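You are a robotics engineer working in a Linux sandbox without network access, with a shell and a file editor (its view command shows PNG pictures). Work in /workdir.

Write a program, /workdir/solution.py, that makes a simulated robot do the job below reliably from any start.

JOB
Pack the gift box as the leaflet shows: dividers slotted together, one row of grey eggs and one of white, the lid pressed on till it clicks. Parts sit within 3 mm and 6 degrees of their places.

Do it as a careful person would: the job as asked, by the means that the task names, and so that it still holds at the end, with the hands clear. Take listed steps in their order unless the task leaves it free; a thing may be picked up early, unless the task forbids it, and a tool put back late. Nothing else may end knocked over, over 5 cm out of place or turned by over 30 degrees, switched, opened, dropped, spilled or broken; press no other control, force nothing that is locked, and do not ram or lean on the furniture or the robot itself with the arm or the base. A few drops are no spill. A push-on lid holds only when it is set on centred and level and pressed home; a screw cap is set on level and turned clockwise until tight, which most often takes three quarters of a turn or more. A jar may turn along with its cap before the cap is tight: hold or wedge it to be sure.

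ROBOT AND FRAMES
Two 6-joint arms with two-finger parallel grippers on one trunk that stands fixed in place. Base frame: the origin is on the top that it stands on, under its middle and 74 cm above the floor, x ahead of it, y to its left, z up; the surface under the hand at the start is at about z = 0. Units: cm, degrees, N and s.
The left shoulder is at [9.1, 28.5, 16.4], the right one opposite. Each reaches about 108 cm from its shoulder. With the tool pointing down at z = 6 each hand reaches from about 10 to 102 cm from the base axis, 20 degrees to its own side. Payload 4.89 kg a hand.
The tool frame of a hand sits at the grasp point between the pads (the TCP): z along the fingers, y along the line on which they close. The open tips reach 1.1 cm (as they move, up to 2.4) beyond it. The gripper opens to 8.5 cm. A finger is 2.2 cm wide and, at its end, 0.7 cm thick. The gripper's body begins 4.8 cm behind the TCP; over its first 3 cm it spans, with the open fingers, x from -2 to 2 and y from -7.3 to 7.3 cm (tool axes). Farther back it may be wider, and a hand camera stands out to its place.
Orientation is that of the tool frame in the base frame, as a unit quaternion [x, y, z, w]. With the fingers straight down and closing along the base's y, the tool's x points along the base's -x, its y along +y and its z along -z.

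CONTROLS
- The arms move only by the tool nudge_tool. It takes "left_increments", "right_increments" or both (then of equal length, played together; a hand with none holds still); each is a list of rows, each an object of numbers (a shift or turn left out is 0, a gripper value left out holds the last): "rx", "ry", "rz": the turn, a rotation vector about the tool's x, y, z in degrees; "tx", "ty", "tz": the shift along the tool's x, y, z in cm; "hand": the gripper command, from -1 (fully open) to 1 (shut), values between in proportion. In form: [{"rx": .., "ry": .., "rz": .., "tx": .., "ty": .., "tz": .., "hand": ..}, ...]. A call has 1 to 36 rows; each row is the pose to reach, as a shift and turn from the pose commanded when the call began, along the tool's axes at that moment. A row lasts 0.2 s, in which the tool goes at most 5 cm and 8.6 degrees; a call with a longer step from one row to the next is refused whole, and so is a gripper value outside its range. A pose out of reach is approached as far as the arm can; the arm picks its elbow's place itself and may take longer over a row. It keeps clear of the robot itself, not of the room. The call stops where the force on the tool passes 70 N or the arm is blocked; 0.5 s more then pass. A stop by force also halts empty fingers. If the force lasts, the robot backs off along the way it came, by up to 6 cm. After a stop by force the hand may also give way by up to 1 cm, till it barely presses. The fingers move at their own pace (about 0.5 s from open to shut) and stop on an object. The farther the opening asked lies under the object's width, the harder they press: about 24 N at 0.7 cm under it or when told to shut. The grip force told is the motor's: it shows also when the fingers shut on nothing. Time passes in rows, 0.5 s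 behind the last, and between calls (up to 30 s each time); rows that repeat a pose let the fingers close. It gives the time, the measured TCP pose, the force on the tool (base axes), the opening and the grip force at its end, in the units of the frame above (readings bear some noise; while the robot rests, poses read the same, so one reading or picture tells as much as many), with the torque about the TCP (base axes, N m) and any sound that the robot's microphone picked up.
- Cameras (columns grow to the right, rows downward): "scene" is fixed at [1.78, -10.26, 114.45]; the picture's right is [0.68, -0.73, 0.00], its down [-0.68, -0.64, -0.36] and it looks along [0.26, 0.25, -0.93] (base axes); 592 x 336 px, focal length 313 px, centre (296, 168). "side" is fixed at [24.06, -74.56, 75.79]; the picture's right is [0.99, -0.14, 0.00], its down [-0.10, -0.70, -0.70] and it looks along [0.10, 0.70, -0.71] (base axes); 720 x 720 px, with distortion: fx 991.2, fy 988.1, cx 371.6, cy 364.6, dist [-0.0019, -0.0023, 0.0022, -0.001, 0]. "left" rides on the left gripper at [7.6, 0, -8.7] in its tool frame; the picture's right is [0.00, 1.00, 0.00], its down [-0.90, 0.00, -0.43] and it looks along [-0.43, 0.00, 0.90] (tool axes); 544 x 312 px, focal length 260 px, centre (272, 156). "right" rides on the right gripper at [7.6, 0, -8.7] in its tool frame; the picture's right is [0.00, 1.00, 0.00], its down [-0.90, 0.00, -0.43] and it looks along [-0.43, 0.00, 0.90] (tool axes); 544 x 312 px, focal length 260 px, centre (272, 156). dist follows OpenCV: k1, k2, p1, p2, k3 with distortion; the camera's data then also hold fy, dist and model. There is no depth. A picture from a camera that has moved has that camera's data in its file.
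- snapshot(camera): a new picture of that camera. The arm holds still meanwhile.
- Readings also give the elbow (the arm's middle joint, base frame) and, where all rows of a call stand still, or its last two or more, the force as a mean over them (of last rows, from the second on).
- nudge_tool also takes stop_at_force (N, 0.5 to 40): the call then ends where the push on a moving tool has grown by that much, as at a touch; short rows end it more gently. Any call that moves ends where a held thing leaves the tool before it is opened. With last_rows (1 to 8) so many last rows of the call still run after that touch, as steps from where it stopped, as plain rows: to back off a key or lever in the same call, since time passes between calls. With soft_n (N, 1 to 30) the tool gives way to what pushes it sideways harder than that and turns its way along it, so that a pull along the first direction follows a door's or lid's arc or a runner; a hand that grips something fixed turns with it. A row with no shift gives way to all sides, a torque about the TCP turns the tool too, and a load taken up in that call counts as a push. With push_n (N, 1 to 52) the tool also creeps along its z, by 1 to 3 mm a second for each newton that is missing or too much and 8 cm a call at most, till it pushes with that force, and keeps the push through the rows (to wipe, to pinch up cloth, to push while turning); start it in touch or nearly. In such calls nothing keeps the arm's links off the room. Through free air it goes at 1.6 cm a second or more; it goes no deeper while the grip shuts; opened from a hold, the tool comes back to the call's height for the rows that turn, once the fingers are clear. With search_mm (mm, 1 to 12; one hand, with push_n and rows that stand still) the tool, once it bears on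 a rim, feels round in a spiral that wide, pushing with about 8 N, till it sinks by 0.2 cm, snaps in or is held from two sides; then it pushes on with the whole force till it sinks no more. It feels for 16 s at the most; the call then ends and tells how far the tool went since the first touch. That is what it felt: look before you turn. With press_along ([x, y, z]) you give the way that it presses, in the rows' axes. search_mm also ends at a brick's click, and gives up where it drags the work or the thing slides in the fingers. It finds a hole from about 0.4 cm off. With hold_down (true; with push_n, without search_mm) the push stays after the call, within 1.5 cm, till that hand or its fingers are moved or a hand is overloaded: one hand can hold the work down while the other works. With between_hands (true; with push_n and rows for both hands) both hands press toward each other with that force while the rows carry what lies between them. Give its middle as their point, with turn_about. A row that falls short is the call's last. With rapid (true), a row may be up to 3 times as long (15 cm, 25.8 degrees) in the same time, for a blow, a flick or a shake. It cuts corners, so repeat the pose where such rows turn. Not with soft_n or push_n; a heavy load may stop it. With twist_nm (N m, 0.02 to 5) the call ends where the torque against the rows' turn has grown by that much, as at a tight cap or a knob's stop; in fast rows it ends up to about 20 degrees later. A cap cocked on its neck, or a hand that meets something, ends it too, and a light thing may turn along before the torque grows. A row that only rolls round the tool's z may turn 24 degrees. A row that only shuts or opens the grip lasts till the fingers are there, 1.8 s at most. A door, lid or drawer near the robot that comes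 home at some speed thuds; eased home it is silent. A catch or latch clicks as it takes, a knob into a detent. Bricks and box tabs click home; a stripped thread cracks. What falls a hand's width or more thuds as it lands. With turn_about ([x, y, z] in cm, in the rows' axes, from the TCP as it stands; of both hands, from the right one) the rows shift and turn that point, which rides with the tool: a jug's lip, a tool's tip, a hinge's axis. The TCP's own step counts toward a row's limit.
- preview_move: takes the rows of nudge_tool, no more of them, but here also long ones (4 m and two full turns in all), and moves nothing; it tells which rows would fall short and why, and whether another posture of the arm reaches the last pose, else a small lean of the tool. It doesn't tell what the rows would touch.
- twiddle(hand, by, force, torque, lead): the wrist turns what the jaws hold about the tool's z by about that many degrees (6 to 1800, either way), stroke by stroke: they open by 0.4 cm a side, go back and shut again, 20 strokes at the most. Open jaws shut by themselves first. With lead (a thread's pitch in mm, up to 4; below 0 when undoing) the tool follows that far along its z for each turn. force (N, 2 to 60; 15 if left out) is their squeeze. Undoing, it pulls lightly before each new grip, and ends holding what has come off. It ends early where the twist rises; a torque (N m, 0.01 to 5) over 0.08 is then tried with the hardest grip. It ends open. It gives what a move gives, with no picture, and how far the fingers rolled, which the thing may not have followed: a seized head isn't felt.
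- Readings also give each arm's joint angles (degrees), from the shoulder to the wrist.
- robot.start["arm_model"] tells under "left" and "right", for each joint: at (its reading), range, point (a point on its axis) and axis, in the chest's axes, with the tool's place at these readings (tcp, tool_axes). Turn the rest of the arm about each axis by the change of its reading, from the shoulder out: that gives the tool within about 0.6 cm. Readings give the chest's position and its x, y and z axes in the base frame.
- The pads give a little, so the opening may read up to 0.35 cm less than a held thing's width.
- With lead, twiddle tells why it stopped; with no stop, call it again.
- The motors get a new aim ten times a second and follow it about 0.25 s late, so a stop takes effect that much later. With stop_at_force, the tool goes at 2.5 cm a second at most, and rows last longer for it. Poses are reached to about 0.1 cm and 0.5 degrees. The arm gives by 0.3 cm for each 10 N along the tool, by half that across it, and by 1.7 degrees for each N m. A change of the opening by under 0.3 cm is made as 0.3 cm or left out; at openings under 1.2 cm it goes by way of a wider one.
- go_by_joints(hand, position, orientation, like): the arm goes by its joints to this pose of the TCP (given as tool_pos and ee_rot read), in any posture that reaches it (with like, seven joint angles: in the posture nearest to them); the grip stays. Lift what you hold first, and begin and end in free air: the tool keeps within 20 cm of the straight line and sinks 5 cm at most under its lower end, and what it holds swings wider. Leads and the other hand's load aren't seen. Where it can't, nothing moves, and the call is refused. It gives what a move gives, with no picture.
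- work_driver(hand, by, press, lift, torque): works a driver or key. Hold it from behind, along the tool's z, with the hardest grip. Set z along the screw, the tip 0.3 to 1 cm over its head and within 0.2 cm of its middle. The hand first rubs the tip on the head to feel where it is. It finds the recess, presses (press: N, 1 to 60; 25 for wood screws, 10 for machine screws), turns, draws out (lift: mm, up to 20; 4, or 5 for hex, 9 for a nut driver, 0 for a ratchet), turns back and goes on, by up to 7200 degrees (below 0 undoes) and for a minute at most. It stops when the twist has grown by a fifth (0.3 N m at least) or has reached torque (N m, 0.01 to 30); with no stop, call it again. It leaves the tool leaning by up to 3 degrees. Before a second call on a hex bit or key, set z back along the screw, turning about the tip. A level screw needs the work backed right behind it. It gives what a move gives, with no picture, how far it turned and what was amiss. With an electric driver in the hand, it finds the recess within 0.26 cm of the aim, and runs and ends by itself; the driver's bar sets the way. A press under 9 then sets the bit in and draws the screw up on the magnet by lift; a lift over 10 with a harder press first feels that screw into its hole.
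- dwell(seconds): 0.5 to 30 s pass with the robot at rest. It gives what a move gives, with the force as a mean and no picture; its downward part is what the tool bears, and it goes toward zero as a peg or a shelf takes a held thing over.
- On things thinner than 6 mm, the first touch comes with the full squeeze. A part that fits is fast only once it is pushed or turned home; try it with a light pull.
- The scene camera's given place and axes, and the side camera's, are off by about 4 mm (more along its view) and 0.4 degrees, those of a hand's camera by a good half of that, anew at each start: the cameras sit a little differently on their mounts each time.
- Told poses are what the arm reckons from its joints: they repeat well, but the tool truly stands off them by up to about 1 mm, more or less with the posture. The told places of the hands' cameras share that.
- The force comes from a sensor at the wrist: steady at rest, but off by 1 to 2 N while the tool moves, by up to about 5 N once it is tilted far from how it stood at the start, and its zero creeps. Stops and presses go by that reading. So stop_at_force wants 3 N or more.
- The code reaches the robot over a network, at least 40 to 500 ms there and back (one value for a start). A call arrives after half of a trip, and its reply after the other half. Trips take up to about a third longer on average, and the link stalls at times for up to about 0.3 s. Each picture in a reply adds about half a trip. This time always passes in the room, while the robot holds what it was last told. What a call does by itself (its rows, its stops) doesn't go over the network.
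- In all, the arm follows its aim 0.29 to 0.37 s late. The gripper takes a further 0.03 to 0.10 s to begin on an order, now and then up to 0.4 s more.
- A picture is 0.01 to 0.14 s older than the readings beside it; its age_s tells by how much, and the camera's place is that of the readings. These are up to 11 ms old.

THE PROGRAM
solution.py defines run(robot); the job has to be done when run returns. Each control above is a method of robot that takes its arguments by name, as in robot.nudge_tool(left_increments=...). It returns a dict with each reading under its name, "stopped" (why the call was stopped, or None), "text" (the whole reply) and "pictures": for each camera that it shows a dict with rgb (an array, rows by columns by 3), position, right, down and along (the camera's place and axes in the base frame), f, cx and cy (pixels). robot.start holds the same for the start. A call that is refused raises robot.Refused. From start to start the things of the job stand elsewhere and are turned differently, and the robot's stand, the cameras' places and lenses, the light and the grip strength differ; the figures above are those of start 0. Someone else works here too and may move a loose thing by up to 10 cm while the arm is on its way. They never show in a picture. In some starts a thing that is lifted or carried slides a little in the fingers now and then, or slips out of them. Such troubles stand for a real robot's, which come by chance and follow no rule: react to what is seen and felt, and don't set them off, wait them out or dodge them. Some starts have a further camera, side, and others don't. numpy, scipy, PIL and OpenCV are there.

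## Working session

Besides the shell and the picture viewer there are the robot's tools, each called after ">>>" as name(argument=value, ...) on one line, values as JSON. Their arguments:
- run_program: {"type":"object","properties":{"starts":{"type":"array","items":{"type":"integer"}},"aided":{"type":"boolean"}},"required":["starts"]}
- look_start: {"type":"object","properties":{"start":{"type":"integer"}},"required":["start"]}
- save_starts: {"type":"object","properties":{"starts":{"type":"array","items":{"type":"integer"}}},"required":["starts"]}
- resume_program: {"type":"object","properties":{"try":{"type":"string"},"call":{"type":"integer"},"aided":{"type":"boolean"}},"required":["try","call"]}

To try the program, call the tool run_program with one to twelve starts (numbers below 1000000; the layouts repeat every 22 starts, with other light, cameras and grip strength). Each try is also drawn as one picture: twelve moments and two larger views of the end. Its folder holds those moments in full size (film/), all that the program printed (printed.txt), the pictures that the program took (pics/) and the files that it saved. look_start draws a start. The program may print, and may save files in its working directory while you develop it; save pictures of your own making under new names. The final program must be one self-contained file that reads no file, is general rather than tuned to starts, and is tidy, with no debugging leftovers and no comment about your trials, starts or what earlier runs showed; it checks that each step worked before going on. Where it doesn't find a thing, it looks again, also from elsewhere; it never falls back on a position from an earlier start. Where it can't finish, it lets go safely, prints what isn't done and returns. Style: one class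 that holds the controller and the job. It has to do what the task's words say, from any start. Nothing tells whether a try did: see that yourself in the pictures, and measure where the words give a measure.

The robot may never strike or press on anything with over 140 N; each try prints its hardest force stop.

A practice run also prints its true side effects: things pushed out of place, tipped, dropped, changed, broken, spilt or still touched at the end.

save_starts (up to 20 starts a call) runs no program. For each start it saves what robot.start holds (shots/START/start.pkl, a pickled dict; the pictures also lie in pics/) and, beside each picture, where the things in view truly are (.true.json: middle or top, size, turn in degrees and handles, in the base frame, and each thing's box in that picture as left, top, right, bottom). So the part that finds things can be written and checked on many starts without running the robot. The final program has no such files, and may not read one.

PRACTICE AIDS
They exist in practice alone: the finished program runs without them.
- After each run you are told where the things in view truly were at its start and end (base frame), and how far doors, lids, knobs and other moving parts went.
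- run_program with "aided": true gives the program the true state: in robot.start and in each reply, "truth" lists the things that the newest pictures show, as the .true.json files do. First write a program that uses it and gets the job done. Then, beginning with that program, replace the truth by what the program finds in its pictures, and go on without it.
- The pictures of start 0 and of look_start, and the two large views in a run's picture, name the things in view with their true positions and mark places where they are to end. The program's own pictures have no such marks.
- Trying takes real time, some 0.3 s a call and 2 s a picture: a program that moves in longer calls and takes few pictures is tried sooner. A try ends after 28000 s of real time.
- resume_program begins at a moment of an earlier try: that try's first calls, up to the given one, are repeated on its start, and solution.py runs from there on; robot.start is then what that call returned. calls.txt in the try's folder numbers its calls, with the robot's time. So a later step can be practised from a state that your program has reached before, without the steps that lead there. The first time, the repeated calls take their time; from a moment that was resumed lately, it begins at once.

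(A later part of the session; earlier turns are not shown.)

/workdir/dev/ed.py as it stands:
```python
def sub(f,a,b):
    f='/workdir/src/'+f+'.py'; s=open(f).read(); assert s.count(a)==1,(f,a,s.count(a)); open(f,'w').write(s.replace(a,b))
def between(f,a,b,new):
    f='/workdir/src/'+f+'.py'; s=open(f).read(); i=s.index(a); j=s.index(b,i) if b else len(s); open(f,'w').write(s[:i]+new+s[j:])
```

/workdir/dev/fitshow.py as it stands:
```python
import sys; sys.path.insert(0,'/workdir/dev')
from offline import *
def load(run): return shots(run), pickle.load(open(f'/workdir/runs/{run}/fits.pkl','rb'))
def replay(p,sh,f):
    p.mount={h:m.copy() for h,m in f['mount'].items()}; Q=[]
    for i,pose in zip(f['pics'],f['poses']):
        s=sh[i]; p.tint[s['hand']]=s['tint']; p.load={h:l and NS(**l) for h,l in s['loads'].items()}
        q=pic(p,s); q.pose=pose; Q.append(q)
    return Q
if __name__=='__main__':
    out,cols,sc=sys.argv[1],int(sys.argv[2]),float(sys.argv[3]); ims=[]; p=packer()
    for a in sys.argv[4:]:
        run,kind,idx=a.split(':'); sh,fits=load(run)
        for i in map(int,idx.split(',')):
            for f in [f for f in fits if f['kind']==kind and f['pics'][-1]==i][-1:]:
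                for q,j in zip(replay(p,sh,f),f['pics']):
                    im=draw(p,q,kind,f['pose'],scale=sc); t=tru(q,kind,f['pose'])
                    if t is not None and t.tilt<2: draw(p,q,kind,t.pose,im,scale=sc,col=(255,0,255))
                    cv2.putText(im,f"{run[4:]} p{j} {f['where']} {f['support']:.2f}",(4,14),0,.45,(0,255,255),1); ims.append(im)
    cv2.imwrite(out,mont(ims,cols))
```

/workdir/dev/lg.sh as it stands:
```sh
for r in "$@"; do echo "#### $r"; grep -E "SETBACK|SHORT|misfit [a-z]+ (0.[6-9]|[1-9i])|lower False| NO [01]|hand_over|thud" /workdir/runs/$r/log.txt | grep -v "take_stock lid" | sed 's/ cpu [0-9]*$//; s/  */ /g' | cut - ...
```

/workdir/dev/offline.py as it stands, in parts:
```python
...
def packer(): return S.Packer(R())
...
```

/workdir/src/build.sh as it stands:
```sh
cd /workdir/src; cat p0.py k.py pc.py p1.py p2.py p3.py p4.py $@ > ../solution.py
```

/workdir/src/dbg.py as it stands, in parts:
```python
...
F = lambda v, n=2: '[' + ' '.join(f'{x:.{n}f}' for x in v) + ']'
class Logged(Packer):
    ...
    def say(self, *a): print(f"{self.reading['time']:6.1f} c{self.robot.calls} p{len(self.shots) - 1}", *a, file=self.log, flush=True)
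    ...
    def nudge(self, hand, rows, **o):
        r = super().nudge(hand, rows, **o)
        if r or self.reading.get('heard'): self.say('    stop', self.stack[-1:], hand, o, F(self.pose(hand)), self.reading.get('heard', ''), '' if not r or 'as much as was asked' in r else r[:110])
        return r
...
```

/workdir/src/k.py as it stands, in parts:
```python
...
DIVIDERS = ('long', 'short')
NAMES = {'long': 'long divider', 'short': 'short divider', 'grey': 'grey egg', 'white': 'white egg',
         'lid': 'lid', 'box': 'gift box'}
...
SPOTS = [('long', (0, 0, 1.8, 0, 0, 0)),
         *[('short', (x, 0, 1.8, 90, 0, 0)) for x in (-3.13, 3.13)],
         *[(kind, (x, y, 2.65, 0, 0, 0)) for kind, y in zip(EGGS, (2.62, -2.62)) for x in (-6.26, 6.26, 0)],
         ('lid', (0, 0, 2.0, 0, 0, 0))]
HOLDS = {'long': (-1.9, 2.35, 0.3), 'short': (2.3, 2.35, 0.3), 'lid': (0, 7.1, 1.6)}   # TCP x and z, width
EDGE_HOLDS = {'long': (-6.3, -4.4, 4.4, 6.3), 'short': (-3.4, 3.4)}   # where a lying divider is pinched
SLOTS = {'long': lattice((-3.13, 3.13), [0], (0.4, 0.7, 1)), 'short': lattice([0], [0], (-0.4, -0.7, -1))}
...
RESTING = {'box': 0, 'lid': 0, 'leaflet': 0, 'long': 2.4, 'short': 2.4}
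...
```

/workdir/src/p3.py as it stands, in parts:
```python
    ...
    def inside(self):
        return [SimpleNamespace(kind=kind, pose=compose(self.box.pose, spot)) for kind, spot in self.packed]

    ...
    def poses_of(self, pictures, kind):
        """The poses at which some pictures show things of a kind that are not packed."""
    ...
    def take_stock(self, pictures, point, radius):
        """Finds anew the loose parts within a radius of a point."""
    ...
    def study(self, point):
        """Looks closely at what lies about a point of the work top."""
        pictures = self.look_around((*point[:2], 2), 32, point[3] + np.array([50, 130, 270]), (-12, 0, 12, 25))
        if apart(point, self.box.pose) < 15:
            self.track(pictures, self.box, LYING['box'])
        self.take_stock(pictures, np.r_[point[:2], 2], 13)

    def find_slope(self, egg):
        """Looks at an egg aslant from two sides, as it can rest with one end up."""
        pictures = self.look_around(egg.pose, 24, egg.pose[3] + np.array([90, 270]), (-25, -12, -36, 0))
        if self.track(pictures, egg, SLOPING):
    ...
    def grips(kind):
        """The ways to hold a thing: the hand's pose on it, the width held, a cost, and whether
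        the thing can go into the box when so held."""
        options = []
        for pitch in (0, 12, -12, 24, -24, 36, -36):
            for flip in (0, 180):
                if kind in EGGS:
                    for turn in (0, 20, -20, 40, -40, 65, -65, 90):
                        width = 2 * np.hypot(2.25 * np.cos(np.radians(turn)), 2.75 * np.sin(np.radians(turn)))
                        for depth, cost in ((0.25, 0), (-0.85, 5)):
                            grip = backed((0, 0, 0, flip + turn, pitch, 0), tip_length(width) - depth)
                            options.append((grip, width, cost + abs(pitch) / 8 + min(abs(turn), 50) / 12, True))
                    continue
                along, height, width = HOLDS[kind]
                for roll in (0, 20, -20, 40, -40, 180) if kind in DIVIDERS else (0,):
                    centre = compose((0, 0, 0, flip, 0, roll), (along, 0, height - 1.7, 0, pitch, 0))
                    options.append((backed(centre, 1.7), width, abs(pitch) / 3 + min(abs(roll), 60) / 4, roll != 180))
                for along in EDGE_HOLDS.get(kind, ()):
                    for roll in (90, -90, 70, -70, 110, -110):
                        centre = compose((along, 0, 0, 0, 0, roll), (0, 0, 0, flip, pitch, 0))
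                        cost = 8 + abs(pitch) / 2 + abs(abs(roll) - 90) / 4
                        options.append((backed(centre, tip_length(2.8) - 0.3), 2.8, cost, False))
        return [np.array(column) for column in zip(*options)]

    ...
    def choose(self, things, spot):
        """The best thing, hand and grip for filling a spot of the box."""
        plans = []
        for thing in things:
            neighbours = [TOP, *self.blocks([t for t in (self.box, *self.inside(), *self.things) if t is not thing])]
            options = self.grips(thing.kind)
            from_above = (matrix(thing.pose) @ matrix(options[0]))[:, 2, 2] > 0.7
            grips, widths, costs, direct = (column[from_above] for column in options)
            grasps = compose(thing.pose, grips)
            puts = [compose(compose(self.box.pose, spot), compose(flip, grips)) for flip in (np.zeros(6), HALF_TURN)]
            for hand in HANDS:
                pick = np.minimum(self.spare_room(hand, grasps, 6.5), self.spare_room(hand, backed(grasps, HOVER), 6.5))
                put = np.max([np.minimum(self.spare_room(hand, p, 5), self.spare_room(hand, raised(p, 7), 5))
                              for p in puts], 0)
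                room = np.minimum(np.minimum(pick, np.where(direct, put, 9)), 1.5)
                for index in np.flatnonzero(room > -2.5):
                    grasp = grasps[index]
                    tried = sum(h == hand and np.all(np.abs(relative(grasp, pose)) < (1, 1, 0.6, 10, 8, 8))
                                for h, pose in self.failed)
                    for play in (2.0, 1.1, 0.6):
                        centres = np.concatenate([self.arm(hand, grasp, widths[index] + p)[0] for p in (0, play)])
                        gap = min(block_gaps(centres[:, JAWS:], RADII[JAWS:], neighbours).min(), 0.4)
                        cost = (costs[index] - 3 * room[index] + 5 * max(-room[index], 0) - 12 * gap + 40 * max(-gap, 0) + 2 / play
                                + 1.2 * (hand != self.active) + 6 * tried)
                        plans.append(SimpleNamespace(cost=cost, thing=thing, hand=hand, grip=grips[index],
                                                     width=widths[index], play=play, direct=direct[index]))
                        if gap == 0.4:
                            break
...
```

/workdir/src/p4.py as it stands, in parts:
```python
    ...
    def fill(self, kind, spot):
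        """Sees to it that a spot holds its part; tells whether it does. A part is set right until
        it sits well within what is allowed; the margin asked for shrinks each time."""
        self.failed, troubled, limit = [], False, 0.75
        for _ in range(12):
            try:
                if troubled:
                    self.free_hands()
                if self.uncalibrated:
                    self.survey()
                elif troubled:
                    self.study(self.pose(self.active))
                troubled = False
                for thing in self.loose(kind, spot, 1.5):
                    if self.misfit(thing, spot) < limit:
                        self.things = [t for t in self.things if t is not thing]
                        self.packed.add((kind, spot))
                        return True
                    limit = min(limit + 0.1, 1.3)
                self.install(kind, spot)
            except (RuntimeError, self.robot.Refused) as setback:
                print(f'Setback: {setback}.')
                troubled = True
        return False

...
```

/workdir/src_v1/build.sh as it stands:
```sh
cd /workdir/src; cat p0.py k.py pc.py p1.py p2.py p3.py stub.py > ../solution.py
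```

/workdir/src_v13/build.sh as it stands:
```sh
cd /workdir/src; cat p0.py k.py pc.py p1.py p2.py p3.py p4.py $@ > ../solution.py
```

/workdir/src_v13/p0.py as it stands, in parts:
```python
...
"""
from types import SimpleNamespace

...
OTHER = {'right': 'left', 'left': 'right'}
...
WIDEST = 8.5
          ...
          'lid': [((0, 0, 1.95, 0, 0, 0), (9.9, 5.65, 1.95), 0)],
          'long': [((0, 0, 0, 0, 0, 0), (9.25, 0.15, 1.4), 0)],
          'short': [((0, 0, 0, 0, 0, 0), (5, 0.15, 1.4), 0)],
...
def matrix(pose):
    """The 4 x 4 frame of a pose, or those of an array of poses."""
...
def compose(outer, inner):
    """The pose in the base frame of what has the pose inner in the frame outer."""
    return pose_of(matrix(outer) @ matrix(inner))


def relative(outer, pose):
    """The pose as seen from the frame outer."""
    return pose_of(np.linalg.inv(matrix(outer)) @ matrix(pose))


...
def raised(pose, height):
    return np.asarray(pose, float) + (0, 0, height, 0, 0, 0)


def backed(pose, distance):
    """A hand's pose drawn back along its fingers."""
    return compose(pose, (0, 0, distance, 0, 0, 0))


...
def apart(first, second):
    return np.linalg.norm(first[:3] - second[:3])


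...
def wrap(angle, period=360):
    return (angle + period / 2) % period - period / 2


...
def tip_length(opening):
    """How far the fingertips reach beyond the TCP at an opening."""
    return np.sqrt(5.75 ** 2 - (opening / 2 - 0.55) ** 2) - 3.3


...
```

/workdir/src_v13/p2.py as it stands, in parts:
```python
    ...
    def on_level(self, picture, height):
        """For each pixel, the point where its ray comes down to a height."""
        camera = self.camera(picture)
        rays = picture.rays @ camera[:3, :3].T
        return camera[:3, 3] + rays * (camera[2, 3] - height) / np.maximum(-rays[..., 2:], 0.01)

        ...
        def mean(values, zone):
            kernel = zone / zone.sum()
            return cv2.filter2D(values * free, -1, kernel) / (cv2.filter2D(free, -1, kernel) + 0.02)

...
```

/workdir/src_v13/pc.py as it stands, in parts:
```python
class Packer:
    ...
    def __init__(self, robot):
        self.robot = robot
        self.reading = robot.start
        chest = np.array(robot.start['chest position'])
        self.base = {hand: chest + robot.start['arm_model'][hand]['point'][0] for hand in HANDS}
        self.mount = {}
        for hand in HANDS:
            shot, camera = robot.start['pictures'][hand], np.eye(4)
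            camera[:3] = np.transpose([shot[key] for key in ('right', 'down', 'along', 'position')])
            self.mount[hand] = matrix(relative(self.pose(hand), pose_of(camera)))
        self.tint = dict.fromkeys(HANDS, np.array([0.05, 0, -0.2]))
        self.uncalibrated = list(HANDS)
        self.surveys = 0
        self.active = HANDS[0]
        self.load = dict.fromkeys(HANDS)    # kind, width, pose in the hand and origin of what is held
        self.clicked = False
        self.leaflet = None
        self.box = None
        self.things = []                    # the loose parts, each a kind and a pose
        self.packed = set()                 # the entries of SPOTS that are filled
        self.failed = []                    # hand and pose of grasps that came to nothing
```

View /tmp/st.png

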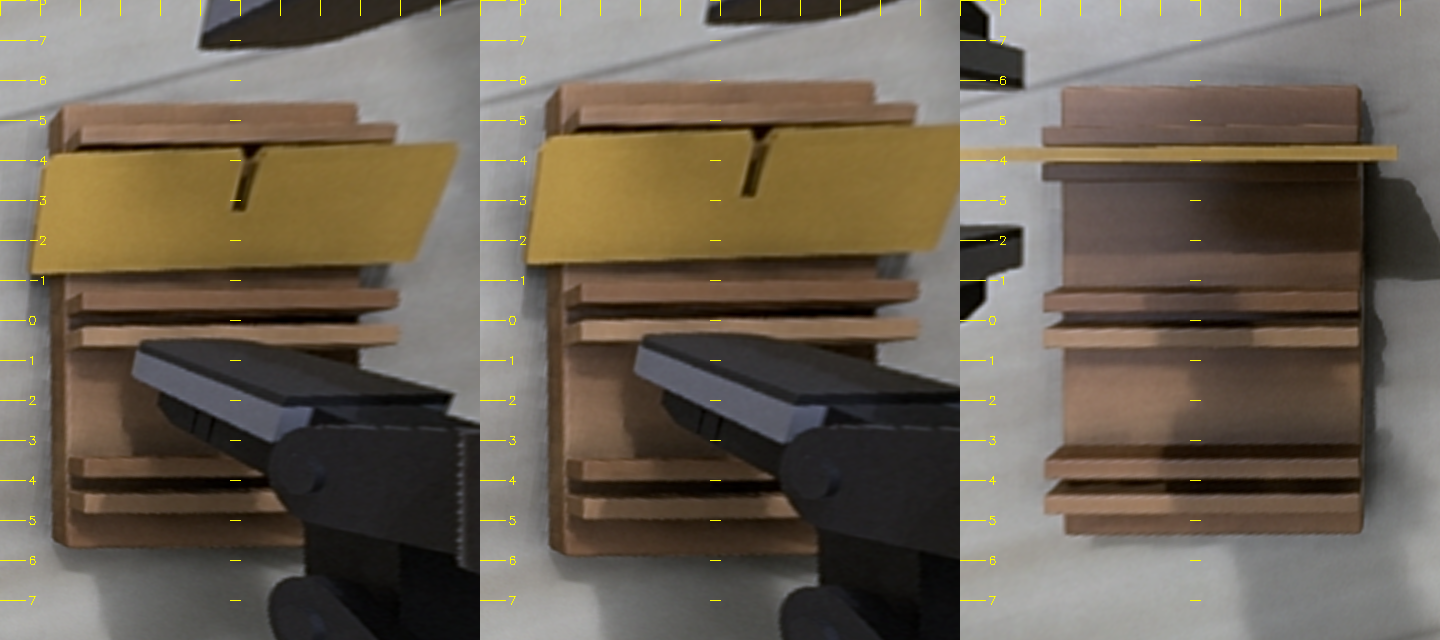

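```bash
cd /workdir; python3 - <<'E'
import sys; sys.path.insert(0,'dev')
from ed import *
sub('p0',"""          'long': [((0, 0, 0, 0, 0, 0), (9.25""","""          'stand': [((0, 0, 0.5, 0, 0, 0), (4, 6, 0.5), 0),
                    *[((0, y, 1, 0, 0, 0), (4, 0.6, 0.9), 0) for y in (-4.2, 0, 4.2)]],
          'long': [((0, 0, 0, 0, 0, 0), (9.25""")
sub('k',"""EDGE_HOLDS = {'long': (-6.3, -4.4, 4.4, 6.3), 'short': (-3.4, 3.4)}   # where a lying divider is pinched""",
"""EDGE_HOLDS = {'long': (4.4, 6.3, 8), 'short': (3.4, 4.5, 5.3)}   # how far out a lying divider is pinched""")
sub('p3',"""                for along in EDGE_HOLDS.get(kind, ()):
                    for roll in (90, -90, 70, -70, 110, -110):
                        centre = compose((along, 0, 0, 0, 0, roll), (0, 0, 0, flip, pitch, 0))
                        cost = 8 + abs(pitch) / 2 + abs(abs(roll) - 90) / 4
                        options.append((backed(centre, tip_length(2.8) - 0.3), 2.8, cost, False))
""","""                for out, end, roll, depth in product(EDGE_HOLDS.get(kind, ()), (-1, 1), (90, -90, 70, -70, 110, -110), (0.3, 0.8)):
                    centre = compose((end * out, 0, 0, 0, 0, roll), (0, 0, 0, flip, pitch, 0))
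                    cost = 8 + out / 2 - 3 * depth + abs(pitch) / 2 + abs(abs(roll) - 90) / 4
                    options.append((backed(centre, tip_length(2.8) - depth), 2.8, cost, False))
""")
sub('p0',"from types import","from itertools import product\nfrom types import")
sub('pc',"""        self.box = None
""","""        self.box = None
        self.stand = []                     # the dividers' stand, once it is known
""")
sub('p3',"""        self.take_stock(pictures, np.r_[point[:2], 2], 13)
""","""        self.take_stock(pictures, np.r_[point[:2], 2], 13)
        plates = [t.pose for t in self.things if t.kind in DIVIDERS and abs(t.pose[2] - RESTING[t.kind]) < 0.5]
        if len(plates) == 3 and max(apart(plate, point) for plate in plates) < 10:
            self.stand = [SimpleNamespace(kind='stand', pose=np.r_[np.mean(plates, 0)[:2], 0, plates[0][3], 0, 0])]
""")
sub('p3',"(self.box, *self.inside(), *self.things) if t is not thing]","(self.box, *self.stand, *self.inside(), *self.things) if t is not thing]")
sub('p3',"""                    tried = sum(h == hand and np.all(np.abs(relative(grasp, pose)) < (1, 1, 0.6, 10, 8, 8))
                                for h, pose in self.failed)
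""","""                    tried = sum(0.5 + 0.5 * (h == hand and np.abs(relative(grasp, pose)[3:]).max() < 10)
                                for h, pose in self.failed if apart(grasp, pose) < 0.7)
""")
sub('p4',"for _ in range(12):","for _ in range(20):")
E
cat > src/drop.py <<'E'

# ---- practice harness: drops parts on purpose
DROPS = {'long': 1, 'short': 1}; LAST = 3
RNG = np.random.default_rng(int(time.time()))
def follow_dropping(self, hand, path, **o):
    load = self.load[hand]
    if load and self.to_drop and not o and self.stack[-1] == self.drop_in and not self.load[OTHER[hand]]:
        self.to_drop -= 1
        if self.stack[-1] == 'lift':
            path = self.path([self.pose(hand), raised(self.pose(hand), RNG.uniform(1.2, 6))], 2)
            path[-1] += RNG.normal(size=6) * (0.15, 0.15, 0, 2, 2, 3)
        else: path = path[:RNG.integers(1, min(len(path), 30) + 1)]
        rows = self.rows(hand, path); rows[-1]['hand'] = 1 - 2 * (load.width + 1) / WIDEST
        self.nudge(hand, rows + rows[-1:] * 2); self.load[hand] = None
        self.say('DROPPED', load.kind, F(self.pose(hand), 0))
        raise RuntimeError(f'the {NAMES[load.kind]} was dropped for practice')
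    return plain_follow(self, hand, path, **o)
plain_follow, plain_fill = Logged.follow, Logged.fill
def fill_dropping(self, kind, spot):
    if (kind, spot) in SPOTS[LAST:]: return False
    self.to_drop = DROPS.get(kind, 0) * (spot not in self.done); self.done.append(spot)
    self.drop_in = 'lift' if RNG.random() < (0.65 if kind in DIVIDERS else 0.3) else 'align'
    return plain_fill(self, kind, spot)
Logged.follow, Logged.fill, Logged.to_drop, Logged.done = follow_dropping, fill_dropping, 0, []
E
sh src/build.sh dbg.py drop.py; python3 - <<'E'
import sys; sys.path.insert(0,'/workdir/dev')
from fitshow import *
p=packer(); p.box=NS(kind='box',pose=np.array([34.6,2.2,0,102,0,0])); p.stand=[NS(kind='stand',pose=np.array([43.4,-21.4,0,-76,0,0]))]; p.leaflet=NS(kind='leaflet',pose=np.array([53,8,0,2,0,0.]))
for pose in ([40.7,-22.0,1.6,-77.5,-0.6,-111],[41.4,-21.9,1.15,-76,0,-90],[39.3,-22.4,2.4,-76,0,0],[30,-32.4,.15,-76,0,90]):
    t=NS(kind='short',pose=np.array(pose,float)); p.things=[t]; p.failed=[]
    for k in range(4):
        t0=time.time(); r=p.choose([t],S.SPOTS[1][1]); print(r.hand,r.grip,r.play,'%.1f'%r.cost,'%.1fs'%(time.time()-t0)); p.failed.append((r.hand,S.compose(t.pose,r.grip)))
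    print()
E
```

```text
right [ -5.3   -1.59   0.   180.     0.   -90.  ] 2.0 3.2 4.0s
right [ 5.3  -1.59  0.    0.    0.   90.  ] 2.0 3.8 4.2s
right [-5.3  -1.59  0.    0.    0.   90.  ] 2.0 6.2 3.9s
right [  5.3   -1.59   0.   180.     0.   -90.  ] 2.0 6.8 4.0s

right [  5.3   -1.59   0.   180.     0.   -90.  ] 2.0 2.9 4.8s
right [-5.3  -1.59  0.    0.    0.   90.  ] 2.0 3.0 5.0s
right [ 5.3  -1.59  0.    0.    0.   90.  ] 2.0 5.9 4.7s
right [ -5.3   -1.59   0.   180.     0.   -90.  ] 2.0 6.0 4.9s

right [2.3  0.   2.35 0.   0.   0.  ] 2.0 -8.3 0.7s
right [ -2.3    0.     2.35 180.     0.     0.  ] 2.0 -8.3 0.7s
left [2.3  0.   2.35 0.   0.   0.  ] 2.0 -4.1 0.7s
left [ -2.3    0.     2.35 180.     0.     0.  ] 2.0 -4.1 0.7s

right [ -4.5    2.09   0.     0.     0.   -90.  ] 2.0 1.3 3.7s
right [ -5.3    2.09   0.     0.     0.   -90.  ] 2.0 1.4 3.9s
right [ -3.4    2.09   0.     0.     0.   -90.  ] 2.0 1.5 3.7s
left [  3.4    2.09   0.     0.     0.   -90.  ] 2.0 1.7 3.7s
```

```bash
cd /workdir; python3 - <<'E'
import sys; sys.path.insert(0,'dev')
from ed import *
sub('k',"""EDGE_HOLDS = {'long': (4.4, 6.3, 8), 'short': (3.4, 4.5, 5.3)}   # how far out a lying divider is pinched""",
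"""EDGE_HOLDS = {'long': {4.4: 10, 6.3: 10, 8: 12},            # how far out a lying divider is pinched, and the cost
              'short': {3.4: 10, 4.5: 11, 5.3: 14}}""")
sub('p3',"cost = 8 + out / 2 - 3 * depth","cost = EDGE_HOLDS[kind][out] - 3 * depth")
E
sh src/build.sh dbg.py drop.py
cat > dev/dl.sh <<'E'
for r in "$@"; do echo "#### $r"; grep -E "DROPPED|SETBACK|SHORT|lower False|hand_over \[|choose .*False|=====|^        (long|short).*tilt ([1-9][0-9]|[4-9])" /workdir/runs/$r/log.txt | grep -v "for practice" | sed 's/ cpu [0-9]*$//; s/  */ /g; s/SETBACK in .*\] /!! /' | cut -c1-${W:-130} | head -${N:-60}; done
E
```

```text
(no output)
```

>>> run_program(starts=[17,18,19,20], aided=true)

```text
start 17: the program ran to its end; ended at 524 s after 219 calls; force stops 0; side effects: none; picture: runs/016_start17/film.png
truly, at the start (base frame, cm): gift box middle [40.2, 7.3, 1.7], turned 1.0 degrees; long divider middle [42.6, -13.1, 2.4], turned -88.0 degrees; short divider middle [34.2, -13.4, 2.4], turned -88.0 degrees; short divider middle [38.4, -13.2, 2.4], turned -88.0 degrees; grey duck egg middle [15.4, 21.2, 2.3], turned -157.0 degrees; grey duck egg middle [14.8, 51.5, 2.3], turned -12.0 degrees; grey duck egg middle [21.8, 30.7, 2.3], turned 143.0 degrees; white duck egg middle [21.3, 5.9, 2.3], turned -86.0 degrees; white duck egg middle [35.0, 29.3, 2.7], turned 103.0 degrees; white duck egg middle [48.5, 22.9, 2.3], turned -115.0 degrees; clear lid middle [15.0, -11.5, 3.1], turned 106.0 degrees; leaflet middle [64.1, 9.4, 13.3], turned -92.0 degrees; egg flat middle [33.0, 38.5, 0.6], turned -104.0 degrees; divider stand middle [38.4, -13.2, 1.0], turned -88.0 degrees
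truly, at the end (base frame, cm): gift box middle [40.5, 7.3, 1.7], turned 1.0 degrees; long divider middle [40.5, 7.3, 1.8], turned 1.0 degrees; short divider middle [37.3, 7.3, 1.8], turned -89.0 degrees; short divider middle [43.6, 7.3, 1.8], turned -89.0 degrees; grey duck egg middle [15.4, 21.2, 2.3], turned -157.0 degrees; grey duck egg middle [14.8, 51.5, 2.3], turned -12.0 degrees; grey duck egg middle [21.8, 30.7, 2.3], turned 143.0 degrees; white duck egg middle [21.3, 5.9, 2.3], turned -86.0 degrees; white duck egg middle [35.0, 29.3, 2.7], turned 103.0 degrees; white duck egg middle [48.5, 22.9, 2.3], turned -115.0 degrees; clear lid middle [15.0, -11.5, 3.1], turned 106.0 degrees; leaflet middle [64.1, 9.4, 13.3], turned -92.0 degrees; divider stand middle [38.4, -13.3, 1.0], turned -88.0 degrees; egg flat middle [33.0, 38.5, 0.6], turned -104.0 degrees; purple lollipop middle [39.4, 95.9, 5.1], turned -90.0 degrees; orange lollipop middle [34.6, 95.9, 5.1], turned -90.0 degrees
Setback: the long divider was dropped for practice.
Setback: the short divider was dropped for practice.
Setback: the short divider was dropped for practice.
Not done: grey egg, grey egg, grey egg, white egg, white egg, white egg, lid

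start 18: the program ran to its end; ended at 556 s after 221 calls; force stops 0; side effects: none; picture: runs/016_start18/film.png
truly, at the start (base frame, cm): gift box middle [21.8, 1.4, 1.7], turned 21.0 degrees; long divider middle [43.2, -23.4, 2.4], turned -88.0 degrees; short divider middle [34.8, -23.7, 2.4], turned -88.0 degrees; short divider middle [39.0, -23.6, 2.4], turned -88.0 degrees; grey duck egg middle [50.3, 26.0, 2.3], turned 53.0 degrees; grey duck egg middle [41.7, 7.0, 2.3], turned -43.0 degrees; grey duck egg middle [35.5, 46.8, 2.3], turned 162.0 degrees; white duck egg middle [14.3, 18.3, 2.3], turned -132.0 degrees; white duck egg middle [54.8, 36.7, 2.3], turned 109.0 degrees; white duck egg middle [19.0, 26.8, 2.3], turned 167.0 degrees; clear lid middle [11.6, -24.9, 3.1], turned 1.0 degrees; leaflet middle [62.7, -2.4, 13.3], turned -87.0 degrees; divider stand middle [39.0, -23.6, 1.0], turned -88.0 degrees; purple lollipop middle [39.4, 85.9, 5.1], turned -90.0 degrees
truly, at the end (base frame, cm): gift box middle [21.6, 1.5, 1.7], turned 21.0 degrees; long divider middle [21.7, 1.5, 1.8], turned -159.0 degrees; short divider middle [24.6, 2.6, 1.8], turned -70.0 degrees; short divider middle [18.7, 0.3, 1.8], turned -69.0 degrees; grey duck egg middle [50.3, 26.0, 2.3], turned 53.0 degrees; grey duck egg middle [41.7, 7.0, 2.3], turned -43.0 degrees; grey duck egg middle [35.5, 46.8, 2.3], turned 162.0 degrees; white duck egg middle [14.3, 18.3, 2.3], turned -132.0 degrees; white duck egg middle [54.8, 36.7, 2.3], turned 109.0 degrees; white duck egg middle [19.0, 26.8, 2.3], turned 167.0 degrees; clear lid middle [11.6, -24.9, 3.1], turned 1.0 degrees; egg flat middle [32.2, 27.0, 0.6], turned -90.0 degrees; divider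 stand middle [39.0, -23.6, 1.0], turned -88.0 degrees; purple lollipop middle [39.4, 85.9, 5.1], turned -90.0 degrees; orange lollipop middle [34.6, 85.9, 5.1], turned -90.0 degrees; leaflet middle [62.7, -2.4, 13.3], turned -87.0 degrees
Setback: the long divider was dropped for practice.
Setback: the short divider was dropped for practice.
Setback: the short divider was dropped for practice.
Not done: grey egg, grey egg, grey egg, white egg, white egg, white egg, lid

start 19: the program ran to its end; ended at 637 s after 261 calls; force stops 0; side effects: none; picture: runs/016_start19/film.png
truly, at the start (base frame, cm): gift box middle [37.8, -3.1, 1.7], turned 177.0 degrees; long divider middle [46.7, -25.5, 2.4], turned -67.0 degrees; short divider middle [38.9, -28.8, 2.4], turned -67.0 degrees; short divider middle [42.8, -27.2, 2.4], turned -67.0 degrees; grey duck egg middle [28.5, 39.9, 2.3], turned -87.0 degrees; grey duck egg middle [45.4, 19.2, 2.3], turned 112.0 degrees; grey duck egg middle [53.8, 22.5, 2.3], turned 117.0 degrees; white duck egg middle [20.1, -8.7, 2.3], turned 81.0 degrees; white duck egg middle [24.2, 9.8, 2.7], turned -60.0 degrees; white duck egg middle [46.8, 9.6, 2.3], turned 144.0 degrees; clear lid middle [24.4, -30.1, 3.1], turned 115.0 degrees; leaflet middle [63.9, -8.1, 13.3], turned -90.0 degrees; divider stand middle [42.8, -27.2, 1.0], turned -67.0 degrees; egg flat middle [28.2, 17.4, 0.6], turned -92.0 degrees
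truly, at the end (base frame, cm): gift box middle [38.0, -3.2, 1.7], turned 177.0 degrees; long divider middle [38.1, -3.2, 1.8], turned 177.0 degrees; short divider middle [34.9, -3.1, 1.8], turned -94.0 degrees; short divider middle [41.2, -3.4, 1.8], turned -92.0 degrees; grey duck egg middle [28.5, 39.9, 2.3], turned -87.0 degrees; grey duck egg middle [45.4, 19.2, 2.3], turned 112.0 degrees; grey duck egg middle [53.8, 22.5, 2.3], turned 117.0 degrees; white duck egg middle [20.1, -8.7, 2.3], turned 81.0 degrees; white duck egg middle [24.2, 9.8, 2.7], turned -60.0 degrees; white duck egg middle [46.8, 9.6, 2.3], turned 144.0 degrees; clear lid middle [24.4, -30.1, 3.1], turned 115.0 degrees; egg flat middle [28.2, 17.4, 0.6], turned -92.0 degrees; divider stand middle [42.8, -27.1, 1.0], turned -67.0 degrees; leaflet middle [63.9, -8.1, 13.3], turned -90.0 degrees
Setback: the long divider was dropped for practice.
Setback: the short divider was dropped for practice.
Setback: the right arm fell short.
Setback: the short divider was dropped for practice.
Setback: the short divider is no longer where it was seen.
Not done: grey egg, grey egg, grey egg, white egg, white egg, white egg, lid

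start 20: the program ran to its end; ended at 965 s after 331 calls; force stops 0; side effects: none; picture: runs/016_start20/film.png
truly, at the start (base frame, cm): gift box middle [21.4, -3.4, 1.7], turned 63.0 degrees; long divider middle [48.0, -23.4, 2.4], turned -63.0 degrees; short divider middle [40.5, -27.2, 2.4], turned -63.0 degrees; short divider middle [44.3, -25.3, 2.4], turned -63.0 degrees; grey duck egg middle [47.2, 21.7, 2.3], turned 52.0 degrees; grey duck egg middle [46.1, -2.0, 2.3], turned -91.0 degrees; grey duck egg middle [36.8, 3.9, 2.3], turned -21.0 degrees; white duck egg middle [36.7, -4.4, 2.3], turned 97.0 degrees; white duck egg middle [49.4, 34.8, 2.3], turned 101.0 degrees; white duck egg middle [15.7, 21.6, 2.3], turned -127.0 degrees; clear lid middle [22.9, -29.5, 3.1], turned -61.0 degrees; leaflet middle [64.0, -3.4, 13.3], turned -89.0 degrees; divider stand middle [44.3, -25.3, 1.0], turned -63.0 degrees; egg flat middle [32.2, 27.0, 0.6], turned -90.0 degrees
truly, at the end (base frame, cm): gift box middle [21.5, -3.3, 1.7], turned 63.0 degrees; long divider middle [21.5, -3.3, 1.8], turned 63.0 degrees; short divider middle [22.9, -0.5, 1.8], turned -27.0 degrees; short divider middle [20.1, -6.1, 1.8], turned -27.0 degrees; grey duck egg middle [47.2, 21.7, 2.3], turned 52.0 degrees; grey duck egg middle [46.1, -2.0, 2.3], turned -91.0 degrees; grey duck egg middle [36.8, 3.9, 2.3], turned -21.0 degrees; white duck egg middle [36.7, -4.4, 2.3], turned 97.0 degrees; white duck egg middle [49.4, 34.8, 2.3], turned 101.0 degrees; white duck egg middle [15.7, 21.6, 2.3], turned -127.0 degrees; clear lid middle [22.9, -29.5, 3.1], turned -61.0 degrees; divider stand middle [44.3, -25.3, 1.0], turned -64.0 degrees;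 purple lollipop middle [39.4, 85.9, 5.1], turned -90.0 degrees; orange lollipop middle [34.6, 85.9, 5.1], turned -90.0 degrees; red lollipop middle [30.0, 86.1, 5.1], turned -90.0 degrees; red lollipop middle [39.6, 90.9, 5.1], turned -90.0 degrees
Setback: the long divider was dropped for practice.
Setback: something is in the way beside the long divider.
Setback: something is in the way beside the long divider.
Setback: the short divider was dropped for practice.
Setback: the short divider is no longer where it was seen.
Setback: the short divider was dropped for practice.
Setback: the short divider slipped out of the left hand.
Not done: grey egg, grey egg, grey egg, white egg, white egg, white egg, lid
```

```bash
cd /workdir; sh dev/dl.sh 016_start17 016_start18 016_start19 016_start20 | grep -v "^ *[0-9.]* c[0-9]* p[0-9]* fill"; W=420 sh dev/lg.sh 016_start19 | grep SHORT
```

```text
#### 016_start17
 127.1 c53 p19 DROPPED long [43 -15 6 93 5 -0]
 283.8 c118 p38 DROPPED short [39 -16 8 -86 2 -1]
 426.9 c177 p57 DROPPED short [39 -15 8 -86 4 -2]
#### 016_start18
 136.8 c54 p19 DROPPED long [43 -26 6 93 4 0]
 288.7 c116 p38 DROPPED short [39 -21 8 93 2 -1]
 446.5 c177 p57 DROPPED short [39 -26 8 -86 3 -2]
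#### 016_start19
 131.7 c53 p19 DROPPED long [39 -10 12 -24 0 -0]
 long [41.0 -14.7 0.1 -28.3 0.0 90.0] err [-0.06 0.07 -0.11 -0.29] tilt 90
 long [41.0 -14.7 0.1 151.7 0.0 -90.0] err [0.04 -0.08 -0.08 -0.29] tilt 90
 166.7 c67 p25 choose long right grip [-4.4 -2.1 0.0 0.0 0.0 90.0] play 2.0 cost 0.8 direct False
 221.2 c89 p31 hand_over [33 -20 34 30 -0 35] [34 -9 25 -150 0 52]
 304.8 c126 p42 DROPPED short [40 -31 11 -65 1 -4]
 321.3 c133 p44 SHORT right from [4 -86 40 -110 0 0] to [43 -66 40 -50 0 0] at [15 -85 40 -96 -0 -0] other [35 -29 24 -15 -12 -0] 
 321.3 c133 p44 !! the right arm fell short
 469.6 c195 p63 DROPPED short [35 -4 12 91 -0 -0]
 short [35.8 -10.1 3.9 -85.0 33.6 6.1] err [-0.05 0.02 0.10 0.03] tilt 34
 short [36.9 -10.1 0.8 73.4 28.2 146.4] err [-0.02 -1.07 -2.97 -21.57] tilt 34
 506.1 c210 p69 choose short left grip [-3.4 1.5 -0.5 0.0 0.0 -110.0] play 2.0 cost 4.3 direct False
 516.0 c213 p70 !! the short divider is no longer where it was seen
 short [34.4 -10.3 1.4 111.5 0.0 0.0] err [0.05 1.38 -2.43 16.53] tilt 34
 short [35.8 -10.2 3.8 95.3 -33.2 -6.5] err [0.01 -0.03 0.04 0.31] tilt 34
#### 016_start20
 163.9 c56 p19 DROPPED long [39 -15 13 -81 0 0]
 long [43.4 -19.7 1.4 -59.5 -4.4 66.7] err [0.15 -0.03 -0.09 0.47] tilt 68
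 long [43.4 -19.7 0.3 -59.7 -6.2 122.4] err [0.19 0.03 -1.20 0.35] tilt 68
 208.1 c71 p25 choose long right grip [-4.4 2.0 -0.7 0.0 0.0 -110.0] play 2.0 cost 28.4 direct False
 232.0 c78 p27 !! something is in the way beside the long divider
 long [43.3 -19.8 1.3 -59.6 -3.7 66.4] err [0.17 -0.04 -0.22 0.43] tilt 68
 long [43.5 -19.9 0.3 -59.6 -6.1 120.5] err [0.36 0.04 -1.16 0.36] tilt 68
 272.8 c92 p33 choose long right grip [-4.4 2.0 -0.7 180.0 0.0 110.0] play 2.0 cost 25.5 direct False
 295.6 c99 p35 !! something is in the way beside the long divider
 long [43.3 -20.1 0.8 -60.7 0.0 90.0] err [0.42 -0.23 -0.67 -0.73] tilt 68
 long [43.4 -19.8 1.2 120.6 3.2 -66.3] err [-0.20 0.05 -0.25 0.62] tilt 68
 346.7 c114 p41 choose long right grip [4.4 -2.1 0.0 0.0 0.0 90.0] play 2.0 cost 1.7 direct False
 405.0 c135 p47 hand_over [33 4 34 -30 -0 35] [32 14 26 -28 2 -52]
 505.5 c172 p58 DROPPED short [40 -25 11 115 -0 3]
 670.4 c228 p77 !! the short divider is no longer where it was seen
 735.5 c252 p85 DROPPED short [41 -21 13 85 0 -0]
 short [40.6 -22.1 1.5 -81.4 -12.2 73.7] err [0.07 0.03 0.02 0.57] tilt 74
 short [40.6 -22.1 1.4 99.0 11.7 -75.3] err [-0.10 -0.01 -0.08 0.98] tilt 74
 776.8 c266 p91 choose short left grip [3.4 -2.1 0.0 0.0 0.0 90.0] play 2.0 cost 0.8 direct False
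 815.3 c278 p93 !! the short divider slipped out of the left hand
 short [34.3 -9.9 0.2 -44.2 0.0 -90.0] err [0.05 -0.03 -0.04 -0.22] tilt 90
 short [34.3 -9.8 0.1 135.5 0.0 90.0] err [-0.04 0.02 -0.10 -0.53] tilt 90
 854.4 c291 p99 choose short left grip [-3.4 2.1 0.0 180.0 0.0 90.0] play 2.0 cost 0.8 direct False
 914.6 c312 p105 hand_over [26 16 34 -150 -0 35] [36 12 25 30 -0 56]
 321.3 c133 p44 SHORT right from [4 -86 40 -110 0 0] to [43 -66 40 -50 0 0] at [15 -85 40 -96 -0 -0] other [35 -29 24 -15 -12 -0] own [9.76 9.76 9.76] shared [1.66 1.23 1.04] [-96.0, -9.1, 0.0, 90.6, 81.7, 90.1, -0.1] [60.5, 34.8, 0.0, 62.9, 106.1, 98.4, 45.2] 'time: 321.3\nleft_tool_pos: [35.16, -29.41, 23.85]\nleft_ee_rot: [0.127, 0.987, -0.014, 0.103]\nleft_force: [-0.1, 0.9, 0.3]\nleft_torque: [-0.11, -0.01, -0.0
```

```bash
cd /workdir; cat > dev/fallen.py <<'E'
"""benchmark of poses_of for dividers / lid on the study pictures of given runs"""
import sys; sys.path.insert(0,'/workdir/dev')
from fitshow import *
def cases(run):
    sh,fits=load(run); groups=[]
    for f in fits:
        if f['where']=='study/take_stock' and (not groups or groups[-1]['pics']!=f['pics']): groups.append(f)
    leaf=[t for s in sh[:8] for t in map(S.true_thing,s['reading']['truth']) if t and t.kind=='leaflet']
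    boxes=[(f['pics'][-1],f['pose']) for f in fits if f['kind']=='box' and f['support']>.5]
    for f in groups:
        p=packer(); Q=replay(p,sh,f); p.leaflet=leaf[0]
        p.box=NS(kind='box',pose=[b for i,b in boxes if i<=f['pics'][-1]][-1])
        T={}
        for q in Q:
            for t in q.truth: T[t.kind,tuple(t.pose[:3].round(0))]=t
        T=list(T.values()); packed=[(k,s) for k,s in S.SPOTS for t in T if t.kind==k and t.tilt<4 and S.apart(t.pose,S.compose(p.box.pose,s))<.6]
        p.packed=set(packed); ins=p.inside()
        free=[t for t in T if all(t.kind!=i.kind or S.apart(t.pose,i.pose)>.7 for i in ins)]
        up=[t.pose for t in map(S.true_thing,sh[16]['reading']['truth']) if t and t.kind in S.DIVIDERS]
        if len(up)==3: p.stand=[NS(kind='stand',pose=np.r_[np.mean(up,0)[:2],0,up[0][3],0,0])]
        yield p,Q,f,free
def tilt_of(pose): return np.degrees(np.arccos(np.clip(S.matrix(pose)[2,2],-1,1)))
def bench(run,kinds=('long','short','lid'),only_odd=False):
    n=bad=0
    for p,Q,f,free in cases(run):
        aim=np.mean([p.on_level(q,2)[156,272] for q in Q],0)
        if only_odd and not any(t.kind in kinds and t.tilt>5 for t in free): continue
        p.things=[]
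        for kind in kinds:
            if all((k,s) in p.packed for k,s in S.SPOTS if k==kind): continue
            if kind=='lid' and not any(t.kind=='lid' and S.apart(t.pose,aim)<12 for t in free): continue
            t0=time.time(); found=p.poses_of(Q,kind); p.things+=[NS(kind=kind,pose=x) for x in found]
            for t in [t for t in free if t.kind==kind and S.apart(t.pose,aim)<12]:
                n+=1; x=min(found,key=lambda x:S.apart(x,t.pose),default=None)
                if kind=='lid' and x is not None: x=np.r_[S.compose(x,(0,0,3.1,0,0,0))[:3]-(0,0,3.1),x[3:]]
                e=None if x is None else (S.apart(x,t.pose),S.wrap(x[3]-t.pose[3],180),tilt_of(x)-t.tilt)
                if e is None or e[0]>.45 or abs(e[1])>3 or abs(e[2])>8:
                    bad+=1; print(run,f['pics'],kind,'true',t.pose[:4],t.tilt,'found',x,'%.1fs'%(time.time()-t0),flush=True)
            for x in found:
                if all(t.kind!=kind or S.apart(t.pose,x)>3.5 for t in free): print(run,f['pics'],'GHOST',kind,x); bad+=1
    return n,bad
if __name__=='__main__':
    from multiprocessing import Pool
    with Pool(2) as pool: r=pool.map(bench,sys.argv[1:],1)
    print('cases, bad',np.sum(r,0))
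E
export OMP_NUM_THREADS=1 OPENBLAS_NUM_THREADS=1; time python3 dev/fallen.py 016_start17 016_start18 016_start19 016_start20 015_start14 013_start7; grep -E "take_stock (long|short) n3" runs/016_start20/log.txt | sed 's/  */ /g' | cut -c1-130| sed -n 4,22p;  grep -E "take_stock (long|short) n3" runs/016_start19/log.txt | sed 's/  */ /g' | cut -c1-130| tail -6
```

```text
016_start20 [23, 24, 25] long true [ 43.3 -19.6   1.5 -60. ] 68 found [ 43.42 -19.75   0.29 -59.66  -6.16 122.87] 1.0s
016_start20 [36, 37, 38] long true [ 43.3 -19.6   1.5 -60. ] 68 found [ 43.31 -20.08   0.83 -60.73   0.    90.  ] 1.0s
016_start19 [67, 68, 69] short true [ 35.8 -10.2   3.8 -85. ] 34 found [ 36.87 -10.13   0.82  73.29  28.36 146.33] 0.7s
016_start19 [71, 72, 73] short true [ 35.8 -10.2   3.8 -85. ] 34 found [ 34.43 -10.27   1.37 111.52   0.     0.  ] 0.7s
015_start14 [121, 122, 123] short true [ 39.9 -22.5   1.6 -76. ] 111 found [ 40.17 -22.52   1.82 -75.95   0.   -90.  ] 0.8s
cases, bad [125   5]
 179.6 c63 p22 study/take_stock long n3 OK 0.75 [43.4 -19.7 1.4 -59.5 -4.4 66.7] err [0.15 -0.03 -0.09 0.47] tilt 68
 179.6 c63 p22 study/take_stock short n3 OK 0.51 [40.9 -27.1 2.2 116.5 0.0 137.0] err [-0.12 -0.43 -0.19 0.51] tilt 0
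 179.6 c63 p22 study/take_stock short n3 OK 0.52 [44.4 -25.3 2.0 -60.9 -5.1 15.7] err [0.06 0.05 -0.36 3.07] tilt 0
 208.1 c71 p25 study/take_stock long n3 OK 0.54 [43.4 -19.7 0.3 -59.7 -6.2 -57.6] err [0.19 0.03 -1.20 0.35] tilt 68
 208.1 c71 p25 study/take_stock short n3 OK 0.73 [40.7 -27.3 2.2 116.8 0.5 -22.7] err [-0.21 -0.15 -0.18 0.76] tilt 0
 208.1 c71 p25 study/take_stock short n3 OK 0.63 [44.4 -25.3 2.1 -63.3 -0.8 31.2] err [0.03 0.13 -0.35 0.67] tilt 0
 248.9 c85 p30 study/take_stock long n3 OK 0.76 [43.3 -19.8 1.3 -59.6 -3.7 -113.6] err [0.17 -0.04 -0.22 0.43] tilt 68
 248.9 c85 p30 study/take_stock short n3 OK 0.66 [40.9 -27.0 2.3 -63.8 -0.8 39.9] err [-0.05 0.45 -0.07 0.23] tilt 0
 248.9 c85 p30 study/take_stock short n3 OK 0.49 [44.1 -25.4 2.2 -60.4 -5.1 0.8] err [0.03 -0.23 -0.20 3.61] tilt 0
 272.8 c92 p33 study/take_stock long n3 OK 0.57 [43.5 -19.9 0.3 -59.6 -6.1 -59.5] err [0.36 0.04 -1.16 0.36] tilt 68
 272.8 c92 p33 study/take_stock short n3 OK 0.74 [40.8 -27.3 2.2 -63.4 -0.3 25.4] err [0.17 0.20 -0.19 0.60] tilt 0
 272.8 c92 p33 study/take_stock short n3 OK 0.66 [44.4 -25.2 2.0 116.5 0.6 -32.3] err [0.01 -0.15 -0.40 0.50] tilt 0
 320.5 c107 p38 study/take_stock long n3 OK 0.54 [43.2 -19.8 0.9 -61.2 2.0 -94.0] err [0.19 -0.17 -0.61 -1.15] tilt 68
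 320.5 c107 p38 study/take_stock short n3 OK 0.83 [40.6 -27.3 2.6 -63.1 -0.2 -1.0] err [0.08 0.04 0.19 0.88] tilt 0
 320.5 c107 p38 study/take_stock short n3 OK 0.69 [44.1 -25.4 2.0 119.5 6.2 -3.1] err [-0.05 0.21 -0.36 3.54] tilt 0
 346.7 c114 p41 study/take_stock long n3 OK 0.75 [43.4 -19.8 1.2 120.6 3.2 -66.3] err [-0.20 0.05 -0.25 0.62] tilt 68
 346.7 c114 p41 study/take_stock short n3 OK 0.69 [40.8 -27.3 2.3 -63.3 -0.2 26.7] err [0.22 0.22 -0.13 0.69] tilt 0
 346.7 c114 p41 study/take_stock short n3 OK 0.67 [44.4 -25.3 2.1 116.7 0.1 -31.0] err [-0.02 -0.11 -0.34 0.71] tilt 0
 481.5 c163 p56 study/take_stock short n3 OK 0.66 [44.0 -25.5 2.2 116.5 -0.4 37.5] err [-0.06 0.39 -0.18 -0.45] tilt 0
 356.0 c147 p50 study/take_stock short n3 OK 0.65 [39.4 -28.6 2.4 -67.3 0.1 44.6] err [-0.07 0.62 0.03 -0.33] tilt 0
 448.3 c185 p61 study/take_stock short n3 OK 0.86 [38.9 -28.8 2.6 112.4 0.2 -1.0] err [0.07 -0.08 0.24 -0.64] tilt 0
 488.0 c203 p66 study/take_stock short n3 OK 0.87 [35.8 -10.1 3.9 -85.0 33.6 6.1] err [-0.05 0.02 0.10 0.03] tilt 34
 506.1 c210 p69 study/take_stock short n3 OK 0.48 [36.9 -10.1 0.8 73.4 28.2 -33.6] err [-0.02 -1.07 -2.97 -21.57] tilt 34
 538.6 c221 p73 study/take_stock short n3 OK 0.46 [34.8 -10.1 1.7 109.0 -6.3 -13.7] err [0.20 0.97 -2.10 14.04] tilt 34
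 560.4 c228 p76 study/take_stock short n3 OK 0.90 [35.8 -10.2 3.8 95.3 -33.2 -6.5] err [0.01 -0.03 0.04 0.31] tilt 34
real	0m57.025s
user	1m49.159s
sys	0m0.424s
```

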